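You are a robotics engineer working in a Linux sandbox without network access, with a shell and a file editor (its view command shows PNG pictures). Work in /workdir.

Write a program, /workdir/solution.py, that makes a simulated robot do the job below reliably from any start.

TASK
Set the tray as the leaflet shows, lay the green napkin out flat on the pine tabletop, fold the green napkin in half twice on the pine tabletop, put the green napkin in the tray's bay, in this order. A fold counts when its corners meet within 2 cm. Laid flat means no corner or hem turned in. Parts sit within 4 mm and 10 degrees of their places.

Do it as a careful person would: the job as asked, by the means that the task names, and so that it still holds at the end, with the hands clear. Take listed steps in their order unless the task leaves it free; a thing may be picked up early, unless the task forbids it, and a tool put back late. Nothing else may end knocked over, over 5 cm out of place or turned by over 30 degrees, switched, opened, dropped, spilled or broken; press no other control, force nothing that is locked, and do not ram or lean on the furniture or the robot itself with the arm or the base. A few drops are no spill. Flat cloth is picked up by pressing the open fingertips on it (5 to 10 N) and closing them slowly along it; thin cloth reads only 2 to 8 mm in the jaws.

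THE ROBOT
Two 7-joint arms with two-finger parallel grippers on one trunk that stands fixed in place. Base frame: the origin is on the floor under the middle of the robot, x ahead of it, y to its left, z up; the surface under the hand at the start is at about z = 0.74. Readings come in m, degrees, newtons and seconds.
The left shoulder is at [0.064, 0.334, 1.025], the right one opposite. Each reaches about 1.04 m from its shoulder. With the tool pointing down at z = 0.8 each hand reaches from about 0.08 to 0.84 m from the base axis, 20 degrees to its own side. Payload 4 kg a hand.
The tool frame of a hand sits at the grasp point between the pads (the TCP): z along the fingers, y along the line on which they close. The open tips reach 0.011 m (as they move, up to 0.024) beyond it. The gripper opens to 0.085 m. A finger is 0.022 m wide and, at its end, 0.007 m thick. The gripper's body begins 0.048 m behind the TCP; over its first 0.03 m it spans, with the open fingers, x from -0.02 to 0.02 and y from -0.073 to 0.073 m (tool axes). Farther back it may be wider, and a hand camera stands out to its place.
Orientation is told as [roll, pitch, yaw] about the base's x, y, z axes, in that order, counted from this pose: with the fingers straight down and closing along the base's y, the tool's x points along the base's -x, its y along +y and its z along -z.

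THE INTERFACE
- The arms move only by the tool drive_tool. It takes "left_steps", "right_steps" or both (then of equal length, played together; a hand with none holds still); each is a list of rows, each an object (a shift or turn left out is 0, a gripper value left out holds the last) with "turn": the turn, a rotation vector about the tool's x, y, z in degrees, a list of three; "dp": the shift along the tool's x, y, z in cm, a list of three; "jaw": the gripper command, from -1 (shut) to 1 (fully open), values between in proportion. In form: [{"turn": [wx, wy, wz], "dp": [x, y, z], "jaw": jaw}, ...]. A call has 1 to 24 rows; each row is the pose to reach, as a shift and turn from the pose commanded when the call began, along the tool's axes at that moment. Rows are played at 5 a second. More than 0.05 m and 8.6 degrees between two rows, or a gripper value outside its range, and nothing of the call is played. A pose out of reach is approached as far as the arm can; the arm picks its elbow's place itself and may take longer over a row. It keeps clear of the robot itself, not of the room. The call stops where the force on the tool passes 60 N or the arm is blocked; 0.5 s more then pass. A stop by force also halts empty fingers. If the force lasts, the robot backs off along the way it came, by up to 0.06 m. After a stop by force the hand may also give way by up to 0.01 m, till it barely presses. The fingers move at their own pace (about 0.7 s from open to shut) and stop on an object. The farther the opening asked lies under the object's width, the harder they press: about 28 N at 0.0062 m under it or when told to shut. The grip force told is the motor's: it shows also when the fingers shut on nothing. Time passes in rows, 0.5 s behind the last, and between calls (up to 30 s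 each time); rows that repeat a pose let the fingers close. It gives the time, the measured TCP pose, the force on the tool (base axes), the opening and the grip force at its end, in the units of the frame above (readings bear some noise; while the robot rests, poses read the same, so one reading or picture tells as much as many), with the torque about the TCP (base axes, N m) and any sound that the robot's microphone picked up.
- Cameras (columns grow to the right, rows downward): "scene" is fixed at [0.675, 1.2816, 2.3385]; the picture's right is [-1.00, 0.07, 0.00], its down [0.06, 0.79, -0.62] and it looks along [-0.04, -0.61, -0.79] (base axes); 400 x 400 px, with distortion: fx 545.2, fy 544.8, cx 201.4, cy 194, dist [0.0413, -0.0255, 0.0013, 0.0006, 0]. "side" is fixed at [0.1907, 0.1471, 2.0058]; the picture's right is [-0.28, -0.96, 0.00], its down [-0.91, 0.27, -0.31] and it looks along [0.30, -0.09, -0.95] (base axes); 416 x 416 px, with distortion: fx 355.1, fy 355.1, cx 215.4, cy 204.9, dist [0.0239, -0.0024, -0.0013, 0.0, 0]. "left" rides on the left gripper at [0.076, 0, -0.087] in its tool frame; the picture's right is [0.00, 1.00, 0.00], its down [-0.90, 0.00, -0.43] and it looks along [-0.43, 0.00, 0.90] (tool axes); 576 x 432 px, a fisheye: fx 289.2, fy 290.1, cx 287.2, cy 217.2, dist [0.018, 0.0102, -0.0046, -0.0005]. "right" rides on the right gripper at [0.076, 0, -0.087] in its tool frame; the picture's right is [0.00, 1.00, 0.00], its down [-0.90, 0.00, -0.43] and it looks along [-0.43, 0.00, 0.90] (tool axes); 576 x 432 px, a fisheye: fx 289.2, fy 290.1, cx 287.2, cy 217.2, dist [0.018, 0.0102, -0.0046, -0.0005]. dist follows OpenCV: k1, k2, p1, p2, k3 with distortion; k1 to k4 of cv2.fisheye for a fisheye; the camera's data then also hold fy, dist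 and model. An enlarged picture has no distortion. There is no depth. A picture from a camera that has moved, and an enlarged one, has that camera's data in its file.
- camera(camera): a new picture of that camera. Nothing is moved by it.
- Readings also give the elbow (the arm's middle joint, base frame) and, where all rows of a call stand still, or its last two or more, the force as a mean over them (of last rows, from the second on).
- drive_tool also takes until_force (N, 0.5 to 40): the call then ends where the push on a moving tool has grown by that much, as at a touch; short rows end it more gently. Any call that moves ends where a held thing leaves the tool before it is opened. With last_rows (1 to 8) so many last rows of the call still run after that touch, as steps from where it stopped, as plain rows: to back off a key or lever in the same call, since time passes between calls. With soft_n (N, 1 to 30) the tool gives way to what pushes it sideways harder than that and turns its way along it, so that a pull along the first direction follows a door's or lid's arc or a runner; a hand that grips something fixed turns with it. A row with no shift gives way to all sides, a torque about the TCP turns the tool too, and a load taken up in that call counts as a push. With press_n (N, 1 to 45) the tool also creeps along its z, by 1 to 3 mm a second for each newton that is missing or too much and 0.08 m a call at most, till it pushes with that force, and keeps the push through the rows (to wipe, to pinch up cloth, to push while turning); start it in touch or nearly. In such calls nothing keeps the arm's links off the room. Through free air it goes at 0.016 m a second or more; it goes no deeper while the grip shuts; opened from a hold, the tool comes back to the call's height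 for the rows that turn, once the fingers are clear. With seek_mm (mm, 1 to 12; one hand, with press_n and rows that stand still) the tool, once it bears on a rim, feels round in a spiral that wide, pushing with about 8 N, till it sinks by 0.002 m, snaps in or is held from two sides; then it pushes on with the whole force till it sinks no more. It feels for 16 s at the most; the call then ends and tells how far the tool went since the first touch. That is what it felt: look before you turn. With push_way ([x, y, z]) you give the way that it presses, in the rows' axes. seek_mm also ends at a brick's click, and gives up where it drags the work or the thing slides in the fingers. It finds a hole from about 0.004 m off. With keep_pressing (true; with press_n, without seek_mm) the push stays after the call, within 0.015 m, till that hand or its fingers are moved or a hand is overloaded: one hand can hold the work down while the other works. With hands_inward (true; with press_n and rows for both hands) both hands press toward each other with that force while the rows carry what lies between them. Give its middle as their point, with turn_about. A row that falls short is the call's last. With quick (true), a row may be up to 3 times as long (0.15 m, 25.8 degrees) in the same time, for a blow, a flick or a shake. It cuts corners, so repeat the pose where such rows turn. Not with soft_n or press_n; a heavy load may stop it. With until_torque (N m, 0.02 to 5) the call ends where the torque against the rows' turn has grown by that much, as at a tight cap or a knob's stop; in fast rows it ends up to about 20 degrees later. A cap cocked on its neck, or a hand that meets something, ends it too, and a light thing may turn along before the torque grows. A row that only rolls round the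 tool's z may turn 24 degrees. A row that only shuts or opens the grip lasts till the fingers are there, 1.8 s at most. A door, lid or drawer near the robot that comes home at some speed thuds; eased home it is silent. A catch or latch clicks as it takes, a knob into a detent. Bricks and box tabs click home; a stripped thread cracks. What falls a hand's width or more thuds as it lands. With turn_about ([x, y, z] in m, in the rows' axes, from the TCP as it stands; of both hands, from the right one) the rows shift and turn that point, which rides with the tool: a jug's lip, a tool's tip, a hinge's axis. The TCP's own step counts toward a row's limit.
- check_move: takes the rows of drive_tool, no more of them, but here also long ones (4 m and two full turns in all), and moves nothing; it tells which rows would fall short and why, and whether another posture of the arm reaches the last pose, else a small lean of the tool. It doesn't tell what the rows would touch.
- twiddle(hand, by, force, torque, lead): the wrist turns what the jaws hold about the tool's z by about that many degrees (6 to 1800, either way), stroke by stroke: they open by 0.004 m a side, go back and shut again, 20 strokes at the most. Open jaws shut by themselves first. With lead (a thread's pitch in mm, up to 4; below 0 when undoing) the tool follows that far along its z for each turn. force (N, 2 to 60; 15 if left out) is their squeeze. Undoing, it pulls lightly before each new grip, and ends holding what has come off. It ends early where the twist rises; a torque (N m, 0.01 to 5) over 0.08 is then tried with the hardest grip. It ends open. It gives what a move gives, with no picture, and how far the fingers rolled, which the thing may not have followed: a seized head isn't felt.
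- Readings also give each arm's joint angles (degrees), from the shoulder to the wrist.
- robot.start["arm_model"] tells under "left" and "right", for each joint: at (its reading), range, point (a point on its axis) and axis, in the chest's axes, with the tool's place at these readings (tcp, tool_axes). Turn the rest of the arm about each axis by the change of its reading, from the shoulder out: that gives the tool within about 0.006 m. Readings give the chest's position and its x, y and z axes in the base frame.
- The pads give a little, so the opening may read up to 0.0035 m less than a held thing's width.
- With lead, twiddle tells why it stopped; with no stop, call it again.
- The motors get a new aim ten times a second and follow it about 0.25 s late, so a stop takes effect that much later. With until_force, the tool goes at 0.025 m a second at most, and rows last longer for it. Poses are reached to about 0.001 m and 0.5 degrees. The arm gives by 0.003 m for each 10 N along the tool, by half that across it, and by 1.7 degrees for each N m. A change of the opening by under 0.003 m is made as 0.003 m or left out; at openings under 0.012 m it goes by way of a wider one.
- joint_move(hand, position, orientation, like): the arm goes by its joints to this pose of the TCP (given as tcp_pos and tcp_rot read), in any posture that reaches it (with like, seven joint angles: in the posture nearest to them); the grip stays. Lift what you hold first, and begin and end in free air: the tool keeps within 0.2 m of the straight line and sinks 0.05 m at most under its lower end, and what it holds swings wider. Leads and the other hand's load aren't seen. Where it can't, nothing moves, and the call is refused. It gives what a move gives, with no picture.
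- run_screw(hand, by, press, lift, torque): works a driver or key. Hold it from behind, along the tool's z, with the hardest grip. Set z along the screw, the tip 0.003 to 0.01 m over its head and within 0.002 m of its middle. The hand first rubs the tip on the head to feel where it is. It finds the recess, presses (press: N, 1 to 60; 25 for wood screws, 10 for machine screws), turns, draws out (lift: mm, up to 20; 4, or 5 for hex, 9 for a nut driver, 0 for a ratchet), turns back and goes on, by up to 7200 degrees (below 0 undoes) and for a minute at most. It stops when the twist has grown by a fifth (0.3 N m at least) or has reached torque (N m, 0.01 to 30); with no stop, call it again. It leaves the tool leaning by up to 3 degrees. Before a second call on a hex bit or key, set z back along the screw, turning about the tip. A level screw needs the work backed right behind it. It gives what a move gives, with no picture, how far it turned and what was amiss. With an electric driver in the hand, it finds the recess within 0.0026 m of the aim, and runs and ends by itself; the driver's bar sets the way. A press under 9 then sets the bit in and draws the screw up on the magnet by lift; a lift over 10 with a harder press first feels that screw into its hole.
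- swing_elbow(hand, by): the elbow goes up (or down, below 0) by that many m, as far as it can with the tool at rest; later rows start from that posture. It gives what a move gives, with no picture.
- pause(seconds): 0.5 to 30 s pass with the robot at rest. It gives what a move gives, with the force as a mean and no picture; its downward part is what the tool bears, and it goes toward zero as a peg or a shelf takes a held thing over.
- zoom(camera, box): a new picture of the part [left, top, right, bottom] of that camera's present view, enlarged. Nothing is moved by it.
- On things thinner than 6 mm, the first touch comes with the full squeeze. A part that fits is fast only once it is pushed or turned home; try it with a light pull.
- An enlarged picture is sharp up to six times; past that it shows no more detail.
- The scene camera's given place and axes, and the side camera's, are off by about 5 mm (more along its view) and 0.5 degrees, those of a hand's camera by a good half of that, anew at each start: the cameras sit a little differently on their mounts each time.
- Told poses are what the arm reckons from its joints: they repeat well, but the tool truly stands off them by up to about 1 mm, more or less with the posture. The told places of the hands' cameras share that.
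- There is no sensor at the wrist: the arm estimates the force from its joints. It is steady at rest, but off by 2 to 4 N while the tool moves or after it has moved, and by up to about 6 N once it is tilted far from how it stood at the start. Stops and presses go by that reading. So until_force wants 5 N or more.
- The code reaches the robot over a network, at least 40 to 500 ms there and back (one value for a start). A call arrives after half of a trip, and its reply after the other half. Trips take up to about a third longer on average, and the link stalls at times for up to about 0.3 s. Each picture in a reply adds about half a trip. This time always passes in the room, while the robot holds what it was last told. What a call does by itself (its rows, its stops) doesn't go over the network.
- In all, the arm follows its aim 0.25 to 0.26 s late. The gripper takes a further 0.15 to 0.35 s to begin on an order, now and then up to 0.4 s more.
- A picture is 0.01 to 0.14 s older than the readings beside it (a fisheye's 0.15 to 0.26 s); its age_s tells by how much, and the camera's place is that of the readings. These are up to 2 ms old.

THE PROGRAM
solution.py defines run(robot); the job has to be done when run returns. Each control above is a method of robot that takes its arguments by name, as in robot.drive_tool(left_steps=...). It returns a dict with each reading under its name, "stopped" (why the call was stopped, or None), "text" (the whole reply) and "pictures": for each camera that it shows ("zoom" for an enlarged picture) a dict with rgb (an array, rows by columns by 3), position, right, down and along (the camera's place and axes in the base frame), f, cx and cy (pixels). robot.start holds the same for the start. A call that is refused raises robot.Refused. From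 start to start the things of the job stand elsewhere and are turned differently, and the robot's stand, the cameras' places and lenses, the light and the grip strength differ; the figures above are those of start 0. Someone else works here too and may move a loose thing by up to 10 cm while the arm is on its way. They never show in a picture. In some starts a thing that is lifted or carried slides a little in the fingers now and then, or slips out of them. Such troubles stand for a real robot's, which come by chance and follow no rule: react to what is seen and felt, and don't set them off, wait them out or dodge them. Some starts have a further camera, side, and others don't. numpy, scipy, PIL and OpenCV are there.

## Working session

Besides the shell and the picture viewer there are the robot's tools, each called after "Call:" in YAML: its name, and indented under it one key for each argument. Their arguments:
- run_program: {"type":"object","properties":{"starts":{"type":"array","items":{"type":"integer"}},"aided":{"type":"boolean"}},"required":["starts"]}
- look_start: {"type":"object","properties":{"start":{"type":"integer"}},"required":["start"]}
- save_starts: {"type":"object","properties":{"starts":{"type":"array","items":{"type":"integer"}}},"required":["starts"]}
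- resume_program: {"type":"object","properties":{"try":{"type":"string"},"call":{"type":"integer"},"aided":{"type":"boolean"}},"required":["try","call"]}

Start 0 reads:
time: 0.0
left_tcp_pos: [0.376, 0.0168, 0.9897]
left_tcp_rot: [0.0, 0.0, 0.0]
left_force: [0.0, 0.0, 0.0]
left_wrist_torque: [0.0, 0.0, 0.0]
left_finger_gap: 0.0852
left_grasp_force: 0.1
left_joint angles: [41.5, 21.5, -4.4, 90.5, 1.8, 68.0, 133.8]
left_elbow: [0.1791, 0.232, 1.4158]
right_tcp_pos: [0.4983, -0.3805, 1.0187]
right_tcp_rot: [-0.1, 0.1, 0.0]
right_force: [0.0, 0.0, 0.0]
right_wrist_torque: [0.0, 0.0, 0.0]
right_finger_gap: 0.0852
right_grasp_force: 0.1
right_joint angles: [28.9, 24.9, 53.3, 88.9, -20.3, 76.5, -153.4]
right_elbow: [0.2231, -0.249, 1.404]
chest position: [-0.0001, 0.0, 1.0246]
chest axes: [[1.0, 0.0, 0.0], [0.0, 1.0, 0.0], [0.0, 0.0, 1.0]]
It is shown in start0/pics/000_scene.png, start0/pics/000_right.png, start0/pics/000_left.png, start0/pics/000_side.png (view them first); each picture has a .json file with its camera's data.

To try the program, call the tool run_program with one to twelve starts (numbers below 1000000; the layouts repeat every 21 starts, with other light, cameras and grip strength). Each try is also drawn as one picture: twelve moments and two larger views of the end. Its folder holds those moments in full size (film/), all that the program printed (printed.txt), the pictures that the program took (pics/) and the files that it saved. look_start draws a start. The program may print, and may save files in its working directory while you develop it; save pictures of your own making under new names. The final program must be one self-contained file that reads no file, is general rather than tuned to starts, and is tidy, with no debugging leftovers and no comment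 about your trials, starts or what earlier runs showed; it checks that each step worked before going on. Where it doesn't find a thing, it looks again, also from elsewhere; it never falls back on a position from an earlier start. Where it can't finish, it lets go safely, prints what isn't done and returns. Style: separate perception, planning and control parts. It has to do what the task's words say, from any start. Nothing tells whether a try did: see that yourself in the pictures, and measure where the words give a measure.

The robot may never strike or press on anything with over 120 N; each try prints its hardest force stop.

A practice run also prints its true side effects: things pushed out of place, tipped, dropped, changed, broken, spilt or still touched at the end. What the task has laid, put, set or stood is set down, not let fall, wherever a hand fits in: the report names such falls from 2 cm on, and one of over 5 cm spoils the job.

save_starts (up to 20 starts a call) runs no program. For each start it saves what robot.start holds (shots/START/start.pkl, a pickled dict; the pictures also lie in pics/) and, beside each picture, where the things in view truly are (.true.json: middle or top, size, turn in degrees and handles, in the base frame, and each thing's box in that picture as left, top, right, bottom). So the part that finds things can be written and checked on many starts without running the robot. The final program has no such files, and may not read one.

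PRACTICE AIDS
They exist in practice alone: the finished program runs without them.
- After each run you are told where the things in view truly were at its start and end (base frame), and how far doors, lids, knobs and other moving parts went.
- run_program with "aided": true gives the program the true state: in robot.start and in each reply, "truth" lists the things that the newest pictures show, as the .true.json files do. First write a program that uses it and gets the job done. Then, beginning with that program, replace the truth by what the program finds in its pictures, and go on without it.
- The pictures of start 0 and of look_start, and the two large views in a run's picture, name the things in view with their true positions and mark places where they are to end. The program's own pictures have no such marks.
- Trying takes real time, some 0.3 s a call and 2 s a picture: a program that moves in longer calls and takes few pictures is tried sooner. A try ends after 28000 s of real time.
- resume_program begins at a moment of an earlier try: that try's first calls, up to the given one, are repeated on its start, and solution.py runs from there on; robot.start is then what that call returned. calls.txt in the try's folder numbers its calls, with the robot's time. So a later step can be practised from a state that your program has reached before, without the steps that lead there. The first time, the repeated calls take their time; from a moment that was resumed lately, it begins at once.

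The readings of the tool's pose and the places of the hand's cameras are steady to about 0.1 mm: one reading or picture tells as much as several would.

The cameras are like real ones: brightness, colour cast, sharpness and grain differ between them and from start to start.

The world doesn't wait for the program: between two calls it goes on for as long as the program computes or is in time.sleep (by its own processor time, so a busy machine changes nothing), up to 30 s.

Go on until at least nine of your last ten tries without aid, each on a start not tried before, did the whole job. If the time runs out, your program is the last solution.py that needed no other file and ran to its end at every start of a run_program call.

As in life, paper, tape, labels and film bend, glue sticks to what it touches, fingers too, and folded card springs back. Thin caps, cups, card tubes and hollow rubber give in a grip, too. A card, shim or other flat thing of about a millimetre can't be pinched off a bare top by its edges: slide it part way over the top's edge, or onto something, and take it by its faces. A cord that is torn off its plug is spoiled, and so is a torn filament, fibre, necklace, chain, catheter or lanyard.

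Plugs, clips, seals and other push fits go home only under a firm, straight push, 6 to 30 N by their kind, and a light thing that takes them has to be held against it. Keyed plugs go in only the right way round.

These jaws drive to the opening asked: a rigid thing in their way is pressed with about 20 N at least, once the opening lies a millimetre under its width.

```bash
cd /workdir; ls -laR . | head -60; nproc; free -g; python3 -c "import cv2, numpy, scipy; print(cv2.__version__, numpy.__version__, scipy.__version__)"; python3 --version
```

```text
.:
total 16
drwxr-xr-x  4 agent agent 4096 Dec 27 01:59 .
drwxr-xr-x 22 root  root  4096 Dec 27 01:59 ..
drwxr-xr-x  2 agent agent 4096 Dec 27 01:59 pics
drwxr-xr-x  3 agent agent 4096 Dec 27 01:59 start0

./pics:
total 8
drwxr-xr-x 2 agent agent 4096 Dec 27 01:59 .
drwxr-xr-x 4 agent agent 4096 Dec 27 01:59 ..

./start0:
total 12
drwxr-xr-x 3 agent agent 4096 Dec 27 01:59 .
drwxr-xr-x 4 agent agent 4096 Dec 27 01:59 ..
drwxr-xr-x 2 agent agent 4096 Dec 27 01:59 pics

./start0/pics:
total 1176
drwxr-xr-x 2 agent agent   4096 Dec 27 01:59 .
drwxr-xr-x 3 agent agent   4096 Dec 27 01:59 ..
-rw-r--r-- 1 agent agent    273 Jan  1  1970 000_left.json
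-rw-r--r-- 1 agent agent 349698 Jan  1  1970 000_left.png
-rw-r--r-- 1 agent agent    272 Jan  1  1970 000_right.json
-rw-r--r-- 1 agent agent 356857 Jan  1  1970 000_right.png
-rw-r--r-- 1 agent agent    274 Jan  1  1970 000_scene.json
-rw-r--r-- 1 agent agent 239572 Jan  1  1970 000_scene.png
-rw-r--r-- 1 agent agent    273 Jan  1  1970 000_side.json
-rw-r--r-- 1 agent agent 224693 Jan  1  1970 000_side.png
2
               total        used        free      shared  buff/cache   available
Mem:               3           0           3           0           0           3
Swap:              0           0           0
4.12.0 2.3.5 1.16.1
Python 3.13.15
```

View /workdir/start0/pics/000_scene.png

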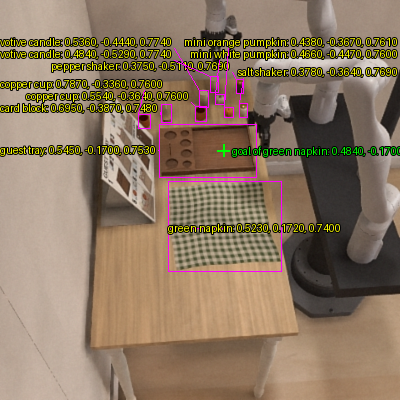

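View /workdir/start0/pics/000_side.png

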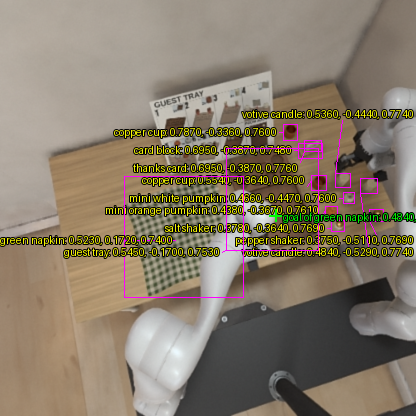

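View /workdir/start0/pics/000_left.png

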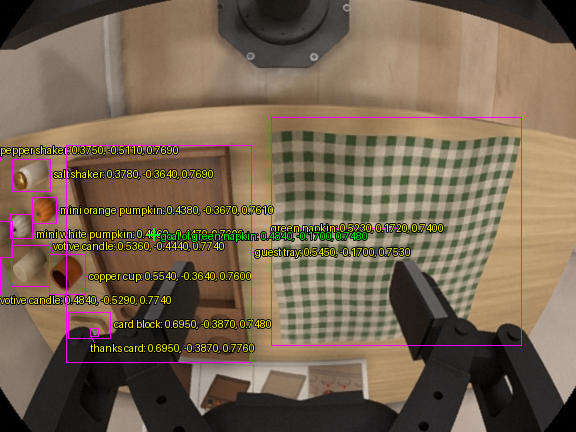

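View /workdir/start0/pics/000_right.png

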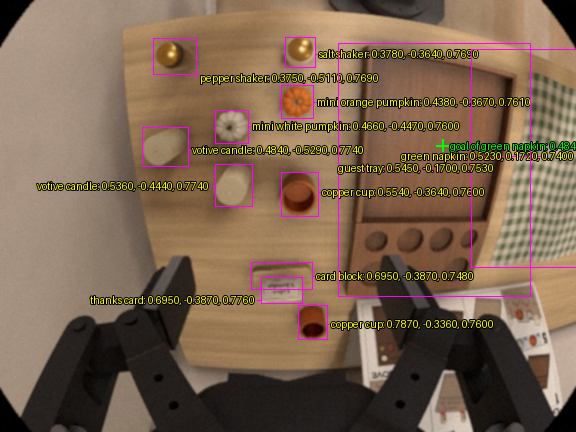

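Call:
save_starts:
  starts: [0,1,2,3,4,5,6,7,8,9,10,11,12,13,14,15,16,17,18,19]

```text
shots/0: start.pkl, pics/000_scene.true.json, pics/000_right.true.json, pics/000_left.true.json, pics/000_side.true.json
shots/1: start.pkl, pics/000_scene.true.json, pics/000_right.true.json, pics/000_left.true.json, pics/000_side.true.json
shots/2: start.pkl, pics/000_scene.true.json, pics/000_right.true.json, pics/000_left.true.json, pics/000_side.true.json
shots/3: start.pkl, pics/000_scene.true.json, pics/000_right.true.json, pics/000_left.true.json, pics/000_side.true.json
shots/4: start.pkl, pics/000_scene.true.json, pics/000_right.true.json, pics/000_left.true.json, pics/000_side.true.json
shots/5: start.pkl, pics/000_scene.true.json, pics/000_right.true.json, pics/000_left.true.json, pics/000_side.true.json
shots/6: start.pkl, pics/000_scene.true.json, pics/000_right.true.json, pics/000_left.true.json, pics/000_side.true.json
shots/7: start.pkl, pics/000_scene.true.json, pics/000_right.true.json, pics/000_left.true.json, pics/000_side.true.json
shots/8: start.pkl, pics/000_scene.true.json, pics/000_right.true.json, pics/000_left.true.json, pics/000_side.true.json
shots/9: start.pkl, pics/000_scene.true.json, pics/000_right.true.json, pics/000_left.true.json, pics/000_side.true.json
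shots/10: start.pkl, pics/000_scene.true.json, pics/000_right.true.json, pics/000_left.true.json, pics/000_side.true.json
shots/11: start.pkl, pics/000_scene.true.json, pics/000_right.true.json, pics/000_left.true.json, pics/000_side.true.json
shots/12: start.pkl, pics/000_scene.true.json, pics/000_right.true.json, pics/000_left.true.json, pics/000_side.true.json
shots/13: start.pkl, pics/000_scene.true.json, pics/000_right.true.json, pics/000_left.true.json, pics/000_side.true.json
shots/14: start.pkl, pics/000_scene.true.json, pics/000_right.true.json, pics/000_left.true.json, pics/000_side.true.json
shots/15: start.pkl, pics/000_scene.true.json, pics/000_right.true.json, pics/000_left.true.json, pics/000_side.true.json
shots/16: start.pkl, pics/000_scene.true.json, pics/000_right.true.json, pics/000_left.true.json, pics/000_side.true.json
shots/17: start.pkl, pics/000_scene.true.json, pics/000_right.true.json, pics/000_left.true.json, pics/000_side.true.json
shots/18: start.pkl, pics/000_scene.true.json, pics/000_right.true.json, pics/000_left.true.json, pics/000_side.true.json
shots/19: start.pkl, pics/000_scene.true.json, pics/000_right.true.json, pics/000_left.true.json, pics/000_side.true.json
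```

```bash
cd /workdir; cat start0/pics/*.json; ls -R shots | head -40
```

```text
{"position": [0.2999, 0.0169, 1.0764], "right": [0.0008, 1.0, -0.0003], "down": [0.9026, -0.0006, 0.4303], "along": [0.4304, -0.0006, -0.9026], "f": 289.2, "cx": 287.2, "cy": 217.2, "fy": 290.1, "dist": [0.018, 0.0102, -0.0046, -0.0005], "model": "fisheye", "age_s": 0.212}{"position": [0.421, -0.3805, 1.1047], "right": [0.0008, 1.0, -0.0008], "down": [0.9035, -0.0005, 0.4287], "along": [0.4287, -0.001, -0.9035], "f": 289.2, "cx": 287.2, "cy": 217.2, "fy": 290.1, "dist": [0.018, 0.0102, -0.0046, -0.0005], "model": "fisheye", "age_s": 0.233}{"position": [0.675, 1.2816, 2.3385], "right": [-0.9975, 0.0706, 0.0], "down": [0.0556, 0.7861, -0.6156], "along": [-0.0435, -0.6141, -0.788], "f": 545.2, "cx": 201.4, "cy": 194.0, "fy": 544.8, "dist": [0.0413, -0.0255, 0.0013, 0.0006, 0], "model": "radial", "age_s": 0.053}{"position": [0.1907, 0.1471, 2.0058], "right": [-0.2823, -0.9593, 0.0], "down": [-0.9115, 0.2683, -0.3117], "along": [0.299, -0.088, -0.9502], "f": 355.1, "cx": 215.4, "cy": 204.9, "fy": 355.1, "dist": [0.0239, -0.0024, -0.0013, 0.0, 0], "model": "radial", "age_s": 0.037}shots:
0
1
10
11
12
13
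14
15
16
17
18
19
2
3
4
5
6
7
8
9

shots/0:
pics
start.pkl

shots/0/pics:
000_left.json
000_left.png
000_left.true.json
000_right.json
000_right.png
000_right.true.json
000_scene.json
000_scene.png
000_scene.true.json
000_side.json
000_side.png
000_side.true.json
```

```bash
cd /workdir; cat shots/0/pics/000_scene.true.json; echo; python3 -c "
import pickle
s=pickle.load(open('shots/0/start.pkl','rb'))
for k,v in s.items():
    if k=='pictures':
        for c,p in v.items(): print(c,{a:(b if a!='rgb' else b.shape) for a,b in p.items()})
    else: print(k,repr(v))
"
```

```text
{"time_s": 0.0, "things": [{"name": "copper cup", "centre": [0.554, -0.364, 0.76], "size": [0.046, 0.046, 0.04], "yaw": -65.0, "tilt": 0, "foot_top_z": [0.74, 0.78], "box": [195, 106, 206, 121]}, {"name": "copper cup", "centre": [0.787, -0.336, 0.76], "size": [0.046, 0.046, 0.04], "yaw": 67.0, "tilt": 0, "foot_top_z": [0.74, 0.78], "box": [138, 114, 150, 128]}, {"name": "salt shaker", "centre": [0.378, -0.364, 0.769], "size": [0.032, 0.032, 0.058], "yaw": -26.0, "tilt": 0, "foot_top_z": [0.74, 0.798], "box": [239, 103, 247, 117]}, {"name": "pepper shaker", "centre": [0.375, -0.511, 0.769], "size": [0.032, 0.032, 0.058], "yaw": -60.0, "tilt": 0, "foot_top_z": [0.74, 0.798], "box": [236, 79, 243, 93]}, {"name": "mini white pumpkin", "centre": [0.466, -0.447, 0.76], "size": [0.039, 0.038, 0.04], "yaw": -93.0, "tilt": 0, "foot_top_z": [0.74, 0.78], "box": [215, 94, 224, 104]}, {"name": "mini orange pumpkin", "centre": [0.438, -0.367, 0.761], "size": [0.038, 0.039, 0.043], "yaw": -81.0, "tilt": 0, "foot_top_z": [0.74, 0.783], "box": [224, 107, 233, 117]}, {"name": "thanks card", "centre": [0.695, -0.387, 0.776], "size": [0.058, 0.002, 0.06], "yaw": -85.0, "tilt": 0, "foot_top_z": [0.746, 0.806]}, {"name":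 "votive candle", "centre": [0.484, -0.529, 0.774], "size": [0.036, 0.036, 0.069], "yaw": 29.0, "tilt": 0, "foot_top_z": [0.74, 0.809], "box": [210, 76, 218, 92]}, {"name": "votive candle", "centre": [0.536, -0.444, 0.774], "size": [0.036, 0.036, 0.069], "yaw": 42.0, "tilt": 0, "foot_top_z": [0.74, 0.809], "box": [199, 90, 208, 107]}, {"name": "green napkin", "centre": [0.523, 0.172, 0.74], "corners": [[0.351, -0.006, 0.741], [0.702, 0.003, 0.741], [0.686, 0.356, 0.741], [0.335, 0.347, 0.741]], "top_z": 0.743, "own_corners": [[0.335, 0.347, 0.741], [0.351, -0.006, 0.741], [0.702, 0.003, 0.741], [0.686, 0.356, 0.741]], "lies_open": 1.0, "box": [168, 181, 281, 271]}, {"name": "pine tabletop", "top": [0.64, 0.0, 0.74], "size": [1.18, 0.62], "yaw": -90.0}, {"name": "tray's bay", "top": [0.484, -0.17, 0.748], "size": [0.212, 0.22], "yaw": -90.0}, {"name": "card block", "centre": [0.695, -0.387, 0.748], "size": [0.09, 0.035, 0.016], "yaw": -85.0, "tilt": 0, "foot_top_z": [0.74, 0.756], "box": [161, 104, 171, 122]}, {"name": "guest tray", "centre": [0.545, -0.17, 0.753], "size": [0.23, 0.36, 0.026], "yaw": -90.0, "tilt": 0, "foot_top_z": [0.74, 0.766], "box": [159, 124, 256, 177]}]}
stopped None
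text 'time: 0.0\nleft_tcp_pos: [0.376, 0.0168, 0.9897]\nleft_tcp_rot: [0.0, 0.0, 0.0]\nleft_force: [0.0, 0.0, 0.0]\nleft_wrist_torque: [0.0, 0.0, 0.0]\nleft_finger_gap: 0.0852\nleft_grasp_force: 0.1\nleft_joint angles: [41.5, 21.5, -4.4, 90.5, 1.8, 68.0, 133.8]\nleft_elbow: [0.1791, 0.232, 1.4158]\nright_tcp_pos: [0.4983, -0.3805, 1.0187]\nright_tcp_rot: [-0.1, 0.1, 0.0]\nright_force: [0.0, 0.0, 0.0]\nright_wrist_torque: [0.0, 0.0, 0.0]\nright_finger_gap: 0.0852\nright_grasp_force: 0.1\nright_joint angles: [28.9, 24.9, 53.3, 88.9, -20.3, 76.5, -153.4]\nright_elbow: [0.2231, -0.249, 1.404]\nchest position: [-0.0001, 0.0, 1.0246]\nchest axes: [[1.0, 0.0, 0.0], [0.0, 1.0, 0.0], [0.0, 0.0, 1.0]]'
time 0.0
left_tcp_pos [0.376, 0.0168, 0.9897]
left_tcp_rot [0.0, 0.0, 0.0]
left_force [0.0, 0.0, 0.0]
left_wrist_torque [0.0, 0.0, 0.0]
left_finger_gap 0.0852
left_grasp_force 0.1
left_joint angles [41.5, 21.5, -4.4, 90.5, 1.8, 68.0, 133.8]
left_elbow [0.1791, 0.232, 1.4158]
right_tcp_pos [0.4983, -0.3805, 1.0187]
right_tcp_rot [-0.1, 0.1, 0.0]
right_force [0.0, 0.0, 0.0]
right_wrist_torque [0.0, 0.0, 0.0]
right_finger_gap 0.0852
right_grasp_force 0.1
right_joint angles [28.9, 24.9, 53.3, 88.9, -20.3, 76.5, -153.4]
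right_elbow [0.2231, -0.249, 1.404]
chest position [-0.0001, 0.0, 1.0246]
chest axes [[1.0, 0.0, 0.0], [0.0, 1.0, 0.0], [0.0, 0.0, 1.0]]
scene {'position': array([0.675 , 1.2816, 2.3385]), 'right': array([-0.9975,  0.0706,  0.    ]), 'down': array([ 0.0556,  0.7861, -0.6156]), 'along': array([-0.0435, -0.6141, -0.788 ]), 'f': 545.2, 'cx': 201.4, 'cy': 194.0, 'fy': 544.8, 'dist': array([ 0.0413, -0.0255,  0.0013,  0.0006,  0.    ]), 'model': 'radial', 'age_s': 0.053, 'rgb': (400, 400, 3)}
right {'position': array([ 0.421 , -0.3805,  1.1047]), 'right': array([ 8.e-04,  1.e+00, -8.e-04]), 'down': array([ 9.035e-01, -5.000e-04,  4.287e-01]), 'along': array([ 0.4287, -0.001 , -0.9035]), 'f': 289.2, 'cx': 287.2, 'cy': 217.2, 'fy': 290.1, 'dist': array([ 0.018 ,  0.0102, -0.0046, -0.0005]), 'model': 'fisheye', 'age_s': 0.233, 'rgb': (432, 576, 3)}
left {'position': array([0.2999, 0.0169, 1.0764]), 'right': array([ 8.e-04,  1.e+00, -3.e-04]), 'down': array([ 9.026e-01, -6.000e-04,  4.303e-01]), 'along': array([ 4.304e-01, -6.000e-04, -9.026e-01]), 'f': 289.2, 'cx': 287.2, 'cy': 217.2, 'fy': 290.1, 'dist': array([ 0.018 ,  0.0102, -0.0046, -0.0005]), 'model': 'fisheye', 'age_s': 0.212, 'rgb': (432, 576, 3)}
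side {'position': array([0.1907, 0.1471, 2.0058]), 'right': array([-0.2823, -0.9593,  0.    ]), 'down': array([-0.9115,  0.2683, -0.3117]), 'along': array([ 0.299 , -0.088 , -0.9502]), 'f': 355.1, 'cx': 215.4, 'cy': 204.9, 'fy': 355.1, 'dist': array([ 0.0239, -0.0024, -0.0013,  0.    ,  0.    ]), 'model': 'radial', 'age_s': 0.037, 'rgb': (416, 416, 3)}
arm_model {'left': {'at': [41.47, 21.52, -4.41, 90.48, 1.76, 68.03, 133.76], 'range': [[-175.0, 175.0], [-126.0, 126.0], [-175.0, 175.0], [2.0, 145.0], [-175.0, 175.0], [-117.0, 117.0], [-175.0, 175.0]], 'point': [[0.06, 0.33, -0.1284], [0.0636, 0.334, 0.0], [0.1256, 0.2877, 0.1957], [0.1789, 0.2322, 0.3916], [0.3081, 0.0881, 0.314], [0.3759, 0.017, 0.2744], [0.3759, 0.0168, 0.107]], 'axis': [[0.0, 0.0, -1.0], [0.6622, 0.7493, 0.0], [0.2748, -0.2429, 0.9303], [0.7139, 0.6997, -0.0282], [0.6418, -0.6699, -0.3734], [0.7222, 0.6917, 0.0003], [0.0008, -0.0004, -1.0]], 'slides': [False, False, False, False, False, False, False], 'tcp': [0.3761, 0.0167, -0.0351], 'tool_axes': [[-1.0, -0.0001, -0.0008], [-0.0001, 1.0, -0.0004], [0.0008, -0.0004, -1.0]]}, 'right': {'at': [28.91, 24.93, 53.27, 88.91, -20.25, 76.45, -153.41], 'range': [[-175.0, 175.0], [-126.0, 126.0], [-175.0, 175.0], [2.0, 145.0], [-175.0, 175.0], [-117.0, 117.0], [-175.0, 175.0]], 'point': [[0.06, -0.33, -0.1284], [0.0626, -0.3347, 0.0], [0.1433, -0.2974, 0.1908], [0.2231, -0.249, 0.3794], [0.4065, -0.3342, 0.3283], [0.4986, -0.3801, 0.3034], [0.4985, -0.3801, 0.136]], 'axis': [[0.0, 0.0, 1.0], [-0.4835, 0.8754, 0.0], [-0.3689, -0.2038, -0.9068], [0.3471, 0.8749, -0.3378], [-0.8691, 0.4354, 0.2348], [0.4476, 0.8942, -0.0014], [0.0011, 0.001, 1.0]], 'slides': [False, False, False, False, False, False, False], 'tcp': [0.4984, -0.3803, -0.0061], 'tool_axes': [[-1.0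, 0.0001, 0.0011], [0.0001, 1.0, -0.001], [-0.0011, -0.001, -1.0]]}}
```

Call:
save_starts:
  starts: [20]

```text
shots/20: start.pkl, pics/000_scene.true.json, pics/000_right.true.json, pics/000_left.true.json, pics/000_side.true.json
```

```bash
cd /workdir; mkdir -p dev; cat > dev/mont.py <<'E'
import sys, cv2, numpy as np, os
def mont(paths, out, cols, scale=1.0, labels=None):
    ims=[]
    for i,p in enumerate(paths):
        im=cv2.imread(p) if isinstance(p,str) else p
        if im is None: im=np.zeros((400,400,3),np.uint8)
        im=cv2.resize(im,None,fx=scale,fy=scale,interpolation=cv2.INTER_CUBIC if scale>1 else cv2.INTER_AREA)
        cv2.putText(im,str(labels[i] if labels else i),(5,20),0,0.6,(0,255,255),2)
        ims.append(im)
    h=max(i.shape[0] for i in ims); w=max(i.shape[1] for i in ims)
    rows=(len(ims)+cols-1)//cols
    o=np.zeros((rows*h,cols*w,3),np.uint8)
    for k,im in enumerate(ims):
        o[k//cols*h:k//cols*h+im.shape[0],k%cols*w:k%cols*w+im.shape[1]]=im
    cv2.imwrite(out,o)
E
python3 -c "
import sys; sys.path.insert(0,'dev')
from mont import mont
mont([f'shots/{i}/pics/000_scene.png' for i in range(12)],'dev/a.png',4)
mont([f'shots/{i}/pics/000_scene.png' for i in range(12,21)],'dev/b.png',4,labels=list(range(12,21)))
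"
python3 - <<'E'
import json,glob,pickle
for i in range(21):
    th={}
    s=pickle.load(open(f'shots/{i}/start.pkl','rb'))
    print('---',i,s['left_tcp_pos'],s['right_tcp_pos'],s['chest position'], list(s['pictures']))
    t=json.load(open(f'shots/{i}/pics/000_scene.true.json'))['things']
    for o in t:
        print('  ',o['name'],o.get('centre',o.get('top')),o.get('size'),o.get('yaw'),o.get('corners',''),o.get('lies_open',''),o.get('top_z',''))
    if i>3: break
E
```

```text
--- 0 [0.376, 0.0168, 0.9897] [0.4983, -0.3805, 1.0187] [-0.0001, 0.0, 1.0246] ['scene', 'right', 'left', 'side']
   copper cup [0.554, -0.364, 0.76] [0.046, 0.046, 0.04] -65.0   
   copper cup [0.787, -0.336, 0.76] [0.046, 0.046, 0.04] 67.0   
   salt shaker [0.378, -0.364, 0.769] [0.032, 0.032, 0.058] -26.0   
   pepper shaker [0.375, -0.511, 0.769] [0.032, 0.032, 0.058] -60.0   
   mini white pumpkin [0.466, -0.447, 0.76] [0.039, 0.038, 0.04] -93.0   
   mini orange pumpkin [0.438, -0.367, 0.761] [0.038, 0.039, 0.043] -81.0   
   thanks card [0.695, -0.387, 0.776] [0.058, 0.002, 0.06] -85.0   
   votive candle [0.484, -0.529, 0.774] [0.036, 0.036, 0.069] 29.0   
   votive candle [0.536, -0.444, 0.774] [0.036, 0.036, 0.069] 42.0   
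   green napkin [0.523, 0.172, 0.74] None None [[0.351, -0.006, 0.741], [0.702, 0.003, 0.741], [0.686, 0.356, 0.741], [0.335, 0.347, 0.741]] 1.0 0.743
   pine tabletop [0.64, 0.0, 0.74] [1.18, 0.62] -90.0   
   tray's bay [0.484, -0.17, 0.748] [0.212, 0.22] -90.0   
   card block [0.695, -0.387, 0.748] [0.09, 0.035, 0.016] -85.0   
   guest tray [0.545, -0.17, 0.753] [0.23, 0.36, 0.026] -90.0   
--- 1 [0.5046, 0.2016, 1.0095] [0.4954, -0.2232, 1.0427] [0.0, 0.0, 1.0247] ['scene', 'right', 'left', 'side']
   copper cup [0.538, -0.326, 0.76] [0.046, 0.046, 0.04] -163.0   
   copper cup [0.67, -0.309, 0.76] [0.046, 0.046, 0.04] -92.0   
   salt shaker [0.78, -0.417, 0.769] [0.032, 0.032, 0.058] 62.0   
   pepper shaker [0.64, -0.226, 0.769] [0.032, 0.032, 0.058] -43.0   
   mini white pumpkin [0.563, -0.245, 0.76] [0.039, 0.038, 0.04] 74.0   
   mini orange pumpkin [0.453, -0.255, 0.761] [0.038, 0.039, 0.043] -104.0   
   thanks card [0.784, -0.289, 0.776] [0.058, 0.002, 0.06] -87.0   
   votive candle [0.454, -0.333, 0.774] [0.036, 0.036, 0.069] 83.0   
   votive candle [0.469, -0.428, 0.774] [0.036, 0.036, 0.069] 79.0   
   green napkin [0.61, 0.215, 0.741] None None [[0.753, 0.045, 0.753], [0.81, 0.354, 0.744], [0.467, 0.428, 0.741], [0.403, 0.08, 0.741]] 1.0 0.781
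   pine tabletop [0.69, 0.1, 0.74] [1.18, 0.62] -90.0   
   tray's bay [0.534, -0.07, 0.748] [0.212, 0.22] -90.0   
   guest tray [0.595, -0.07, 0.753] [0.23, 0.36, 0.026] -90.0   
   card block [0.784, -0.289, 0.748] [0.09, 0.035, 0.016] -87.0   
   tray leaflet [0.895, 0.105, 0.873] [0.42, 0.193, 0.265] -90.0   
--- 2 [0.4398, 0.1329, 1.0709] [0.4882, -0.2385, 1.0302] [0.0002, -0.0, 1.0247] ['scene', 'right', 'left', 'side']
   copper cup [0.647, -0.184, 0.76] [0.046, 0.046, 0.04] 45.0   
   copper cup [0.679, -0.368, 0.76] [0.046, 0.046, 0.04] 62.0   
   salt shaker [0.57, -0.277, 0.769] [0.032, 0.032, 0.058] -19.0   
   pepper shaker [0.683, -0.275, 0.769] [0.032, 0.032, 0.058] 87.0   
   mini white pumpkin [0.494, -0.308, 0.76] [0.039, 0.038, 0.04] -145.0   
   mini orange pumpkin [0.513, -0.183, 0.761] [0.038, 0.039, 0.043] -105.0   
   thanks card [0.868, -0.248, 0.776] [0.058, 0.002, 0.06] -101.0   
   votive candle [0.728, -0.221, 0.774] [0.036, 0.036, 0.069] -90.0   
   votive candle [0.491, -0.39, 0.774] [0.036, 0.036, 0.069] -114.0   
   green napkin [0.645, 0.318, 0.74] None None [[0.805, 0.132, 0.741], [0.827, 0.484, 0.741], [0.477, 0.512, 0.741], [0.455, 0.16, 0.741]] 1.0 0.743
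   pine tabletop [0.74, 0.15, 0.74] [1.18, 0.62] -90.0   
   tray's bay [0.584, -0.02, 0.748] [0.212, 0.22] -90.0   
   guest tray [0.645, -0.02, 0.753] [0.23, 0.36, 0.026] -90.0   
--- 3 [0.4381, 0.1401, 1.0669] [0.4872, -0.2413, 1.0001] [-0.0, -0.0001, 1.0247] ['scene', 'right', 'left', 'side']
   copper cup [0.64, -0.374, 0.76] [0.046, 0.046, 0.04] 73.0   
   copper cup [0.725, -0.388, 0.76] [0.046, 0.046, 0.04] -166.0   
   salt shaker [0.552, -0.313, 0.769] [0.032, 0.032, 0.058] 109.0   
   pepper shaker [0.511, -0.373, 0.769] [0.032, 0.032, 0.058] -161.0   
   mini white pumpkin [0.642, -0.237, 0.76] [0.039, 0.038, 0.04] 88.0   
   mini orange pumpkin [0.547, -0.222, 0.761] [0.038, 0.039, 0.043] -93.0   
   thanks card [0.737, -0.262, 0.776] [0.058, 0.002, 0.06] -110.0   
   votive candle [0.476, -0.278, 0.774] [0.036, 0.036, 0.069] -119.0   
   votive candle [0.967, -0.247, 0.774] [0.036, 0.036, 0.069] -9.0   
   green napkin [0.589, 0.268, 0.74] None None [[0.443, 0.069, 0.741], [0.789, 0.125, 0.741], [0.726, 0.473, 0.741], [0.392, 0.416, 0.713]] 1.0 0.744
   pine tabletop [0.74, 0.1, 0.74] [1.18, 0.62] -90.0   
   tray's bay [0.584, -0.07, 0.748] [0.212, 0.22] -90.0   
   card block [0.737, -0.262, 0.748] [0.09, 0.035, 0.016] -110.0   
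   guest tray [0.645, -0.07, 0.753] [0.23, 0.36, 0.026] -90.0   
--- 4 [0.5257, 0.1384, 1.0226] [0.489, -0.3925, 1.0637] [-0.0002, -0.0, 1.0247] ['scene', 'right', 'left', 'side']
   copper cup [0.613, -0.3, 0.76] [0.046, 0.046, 0.04] -59.0   
   copper cup [0.857, -0.319, 0.76] [0.046, 0.046, 0.04] -33.0   
   salt shaker [0.445, -0.464, 0.769] [0.032, 0.032, 0.058] 171.0   
   pepper shaker [0.366, -0.33, 0.769] [0.032, 0.032, 0.058] 50.0   
   mini white pumpkin [0.547, -0.475, 0.76] [0.039, 0.038, 0.04] -44.0   
   mini orange pumpkin [0.486, -0.309, 0.761] [0.038, 0.039, 0.043] -113.0   
   thanks card [0.756, -0.335, 0.776] [0.058, 0.002, 0.06] -69.0   
   votive candle [0.707, -0.449, 0.774] [0.036, 0.036, 0.069] -124.0   
   votive candle [0.622, -0.435, 0.774] [0.036, 0.036, 0.069] -93.0   
   green napkin [0.51, 0.253, 0.74] None None [[0.678, 0.074, 0.741], [0.684, 0.426, 0.741], [0.333, 0.439, 0.741], [0.328, 0.085, 0.741]] 1.0 0.743
   pine tabletop [0.64, 0.05, 0.74] [1.18, 0.62] -90.0   
   tray's bay [0.484, -0.12, 0.748] [0.212, 0.22] -90.0   
   guest tray [0.545, -0.12, 0.753] [0.23, 0.36, 0.026] -90.0   
   tray leaflet [0.841, 0.002, 0.873] [0.42, 0.193, 0.265] -91.0   
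   card block [0.756, -0.335, 0.748] [0.09, 0.035, 0.016] -69.0   
```

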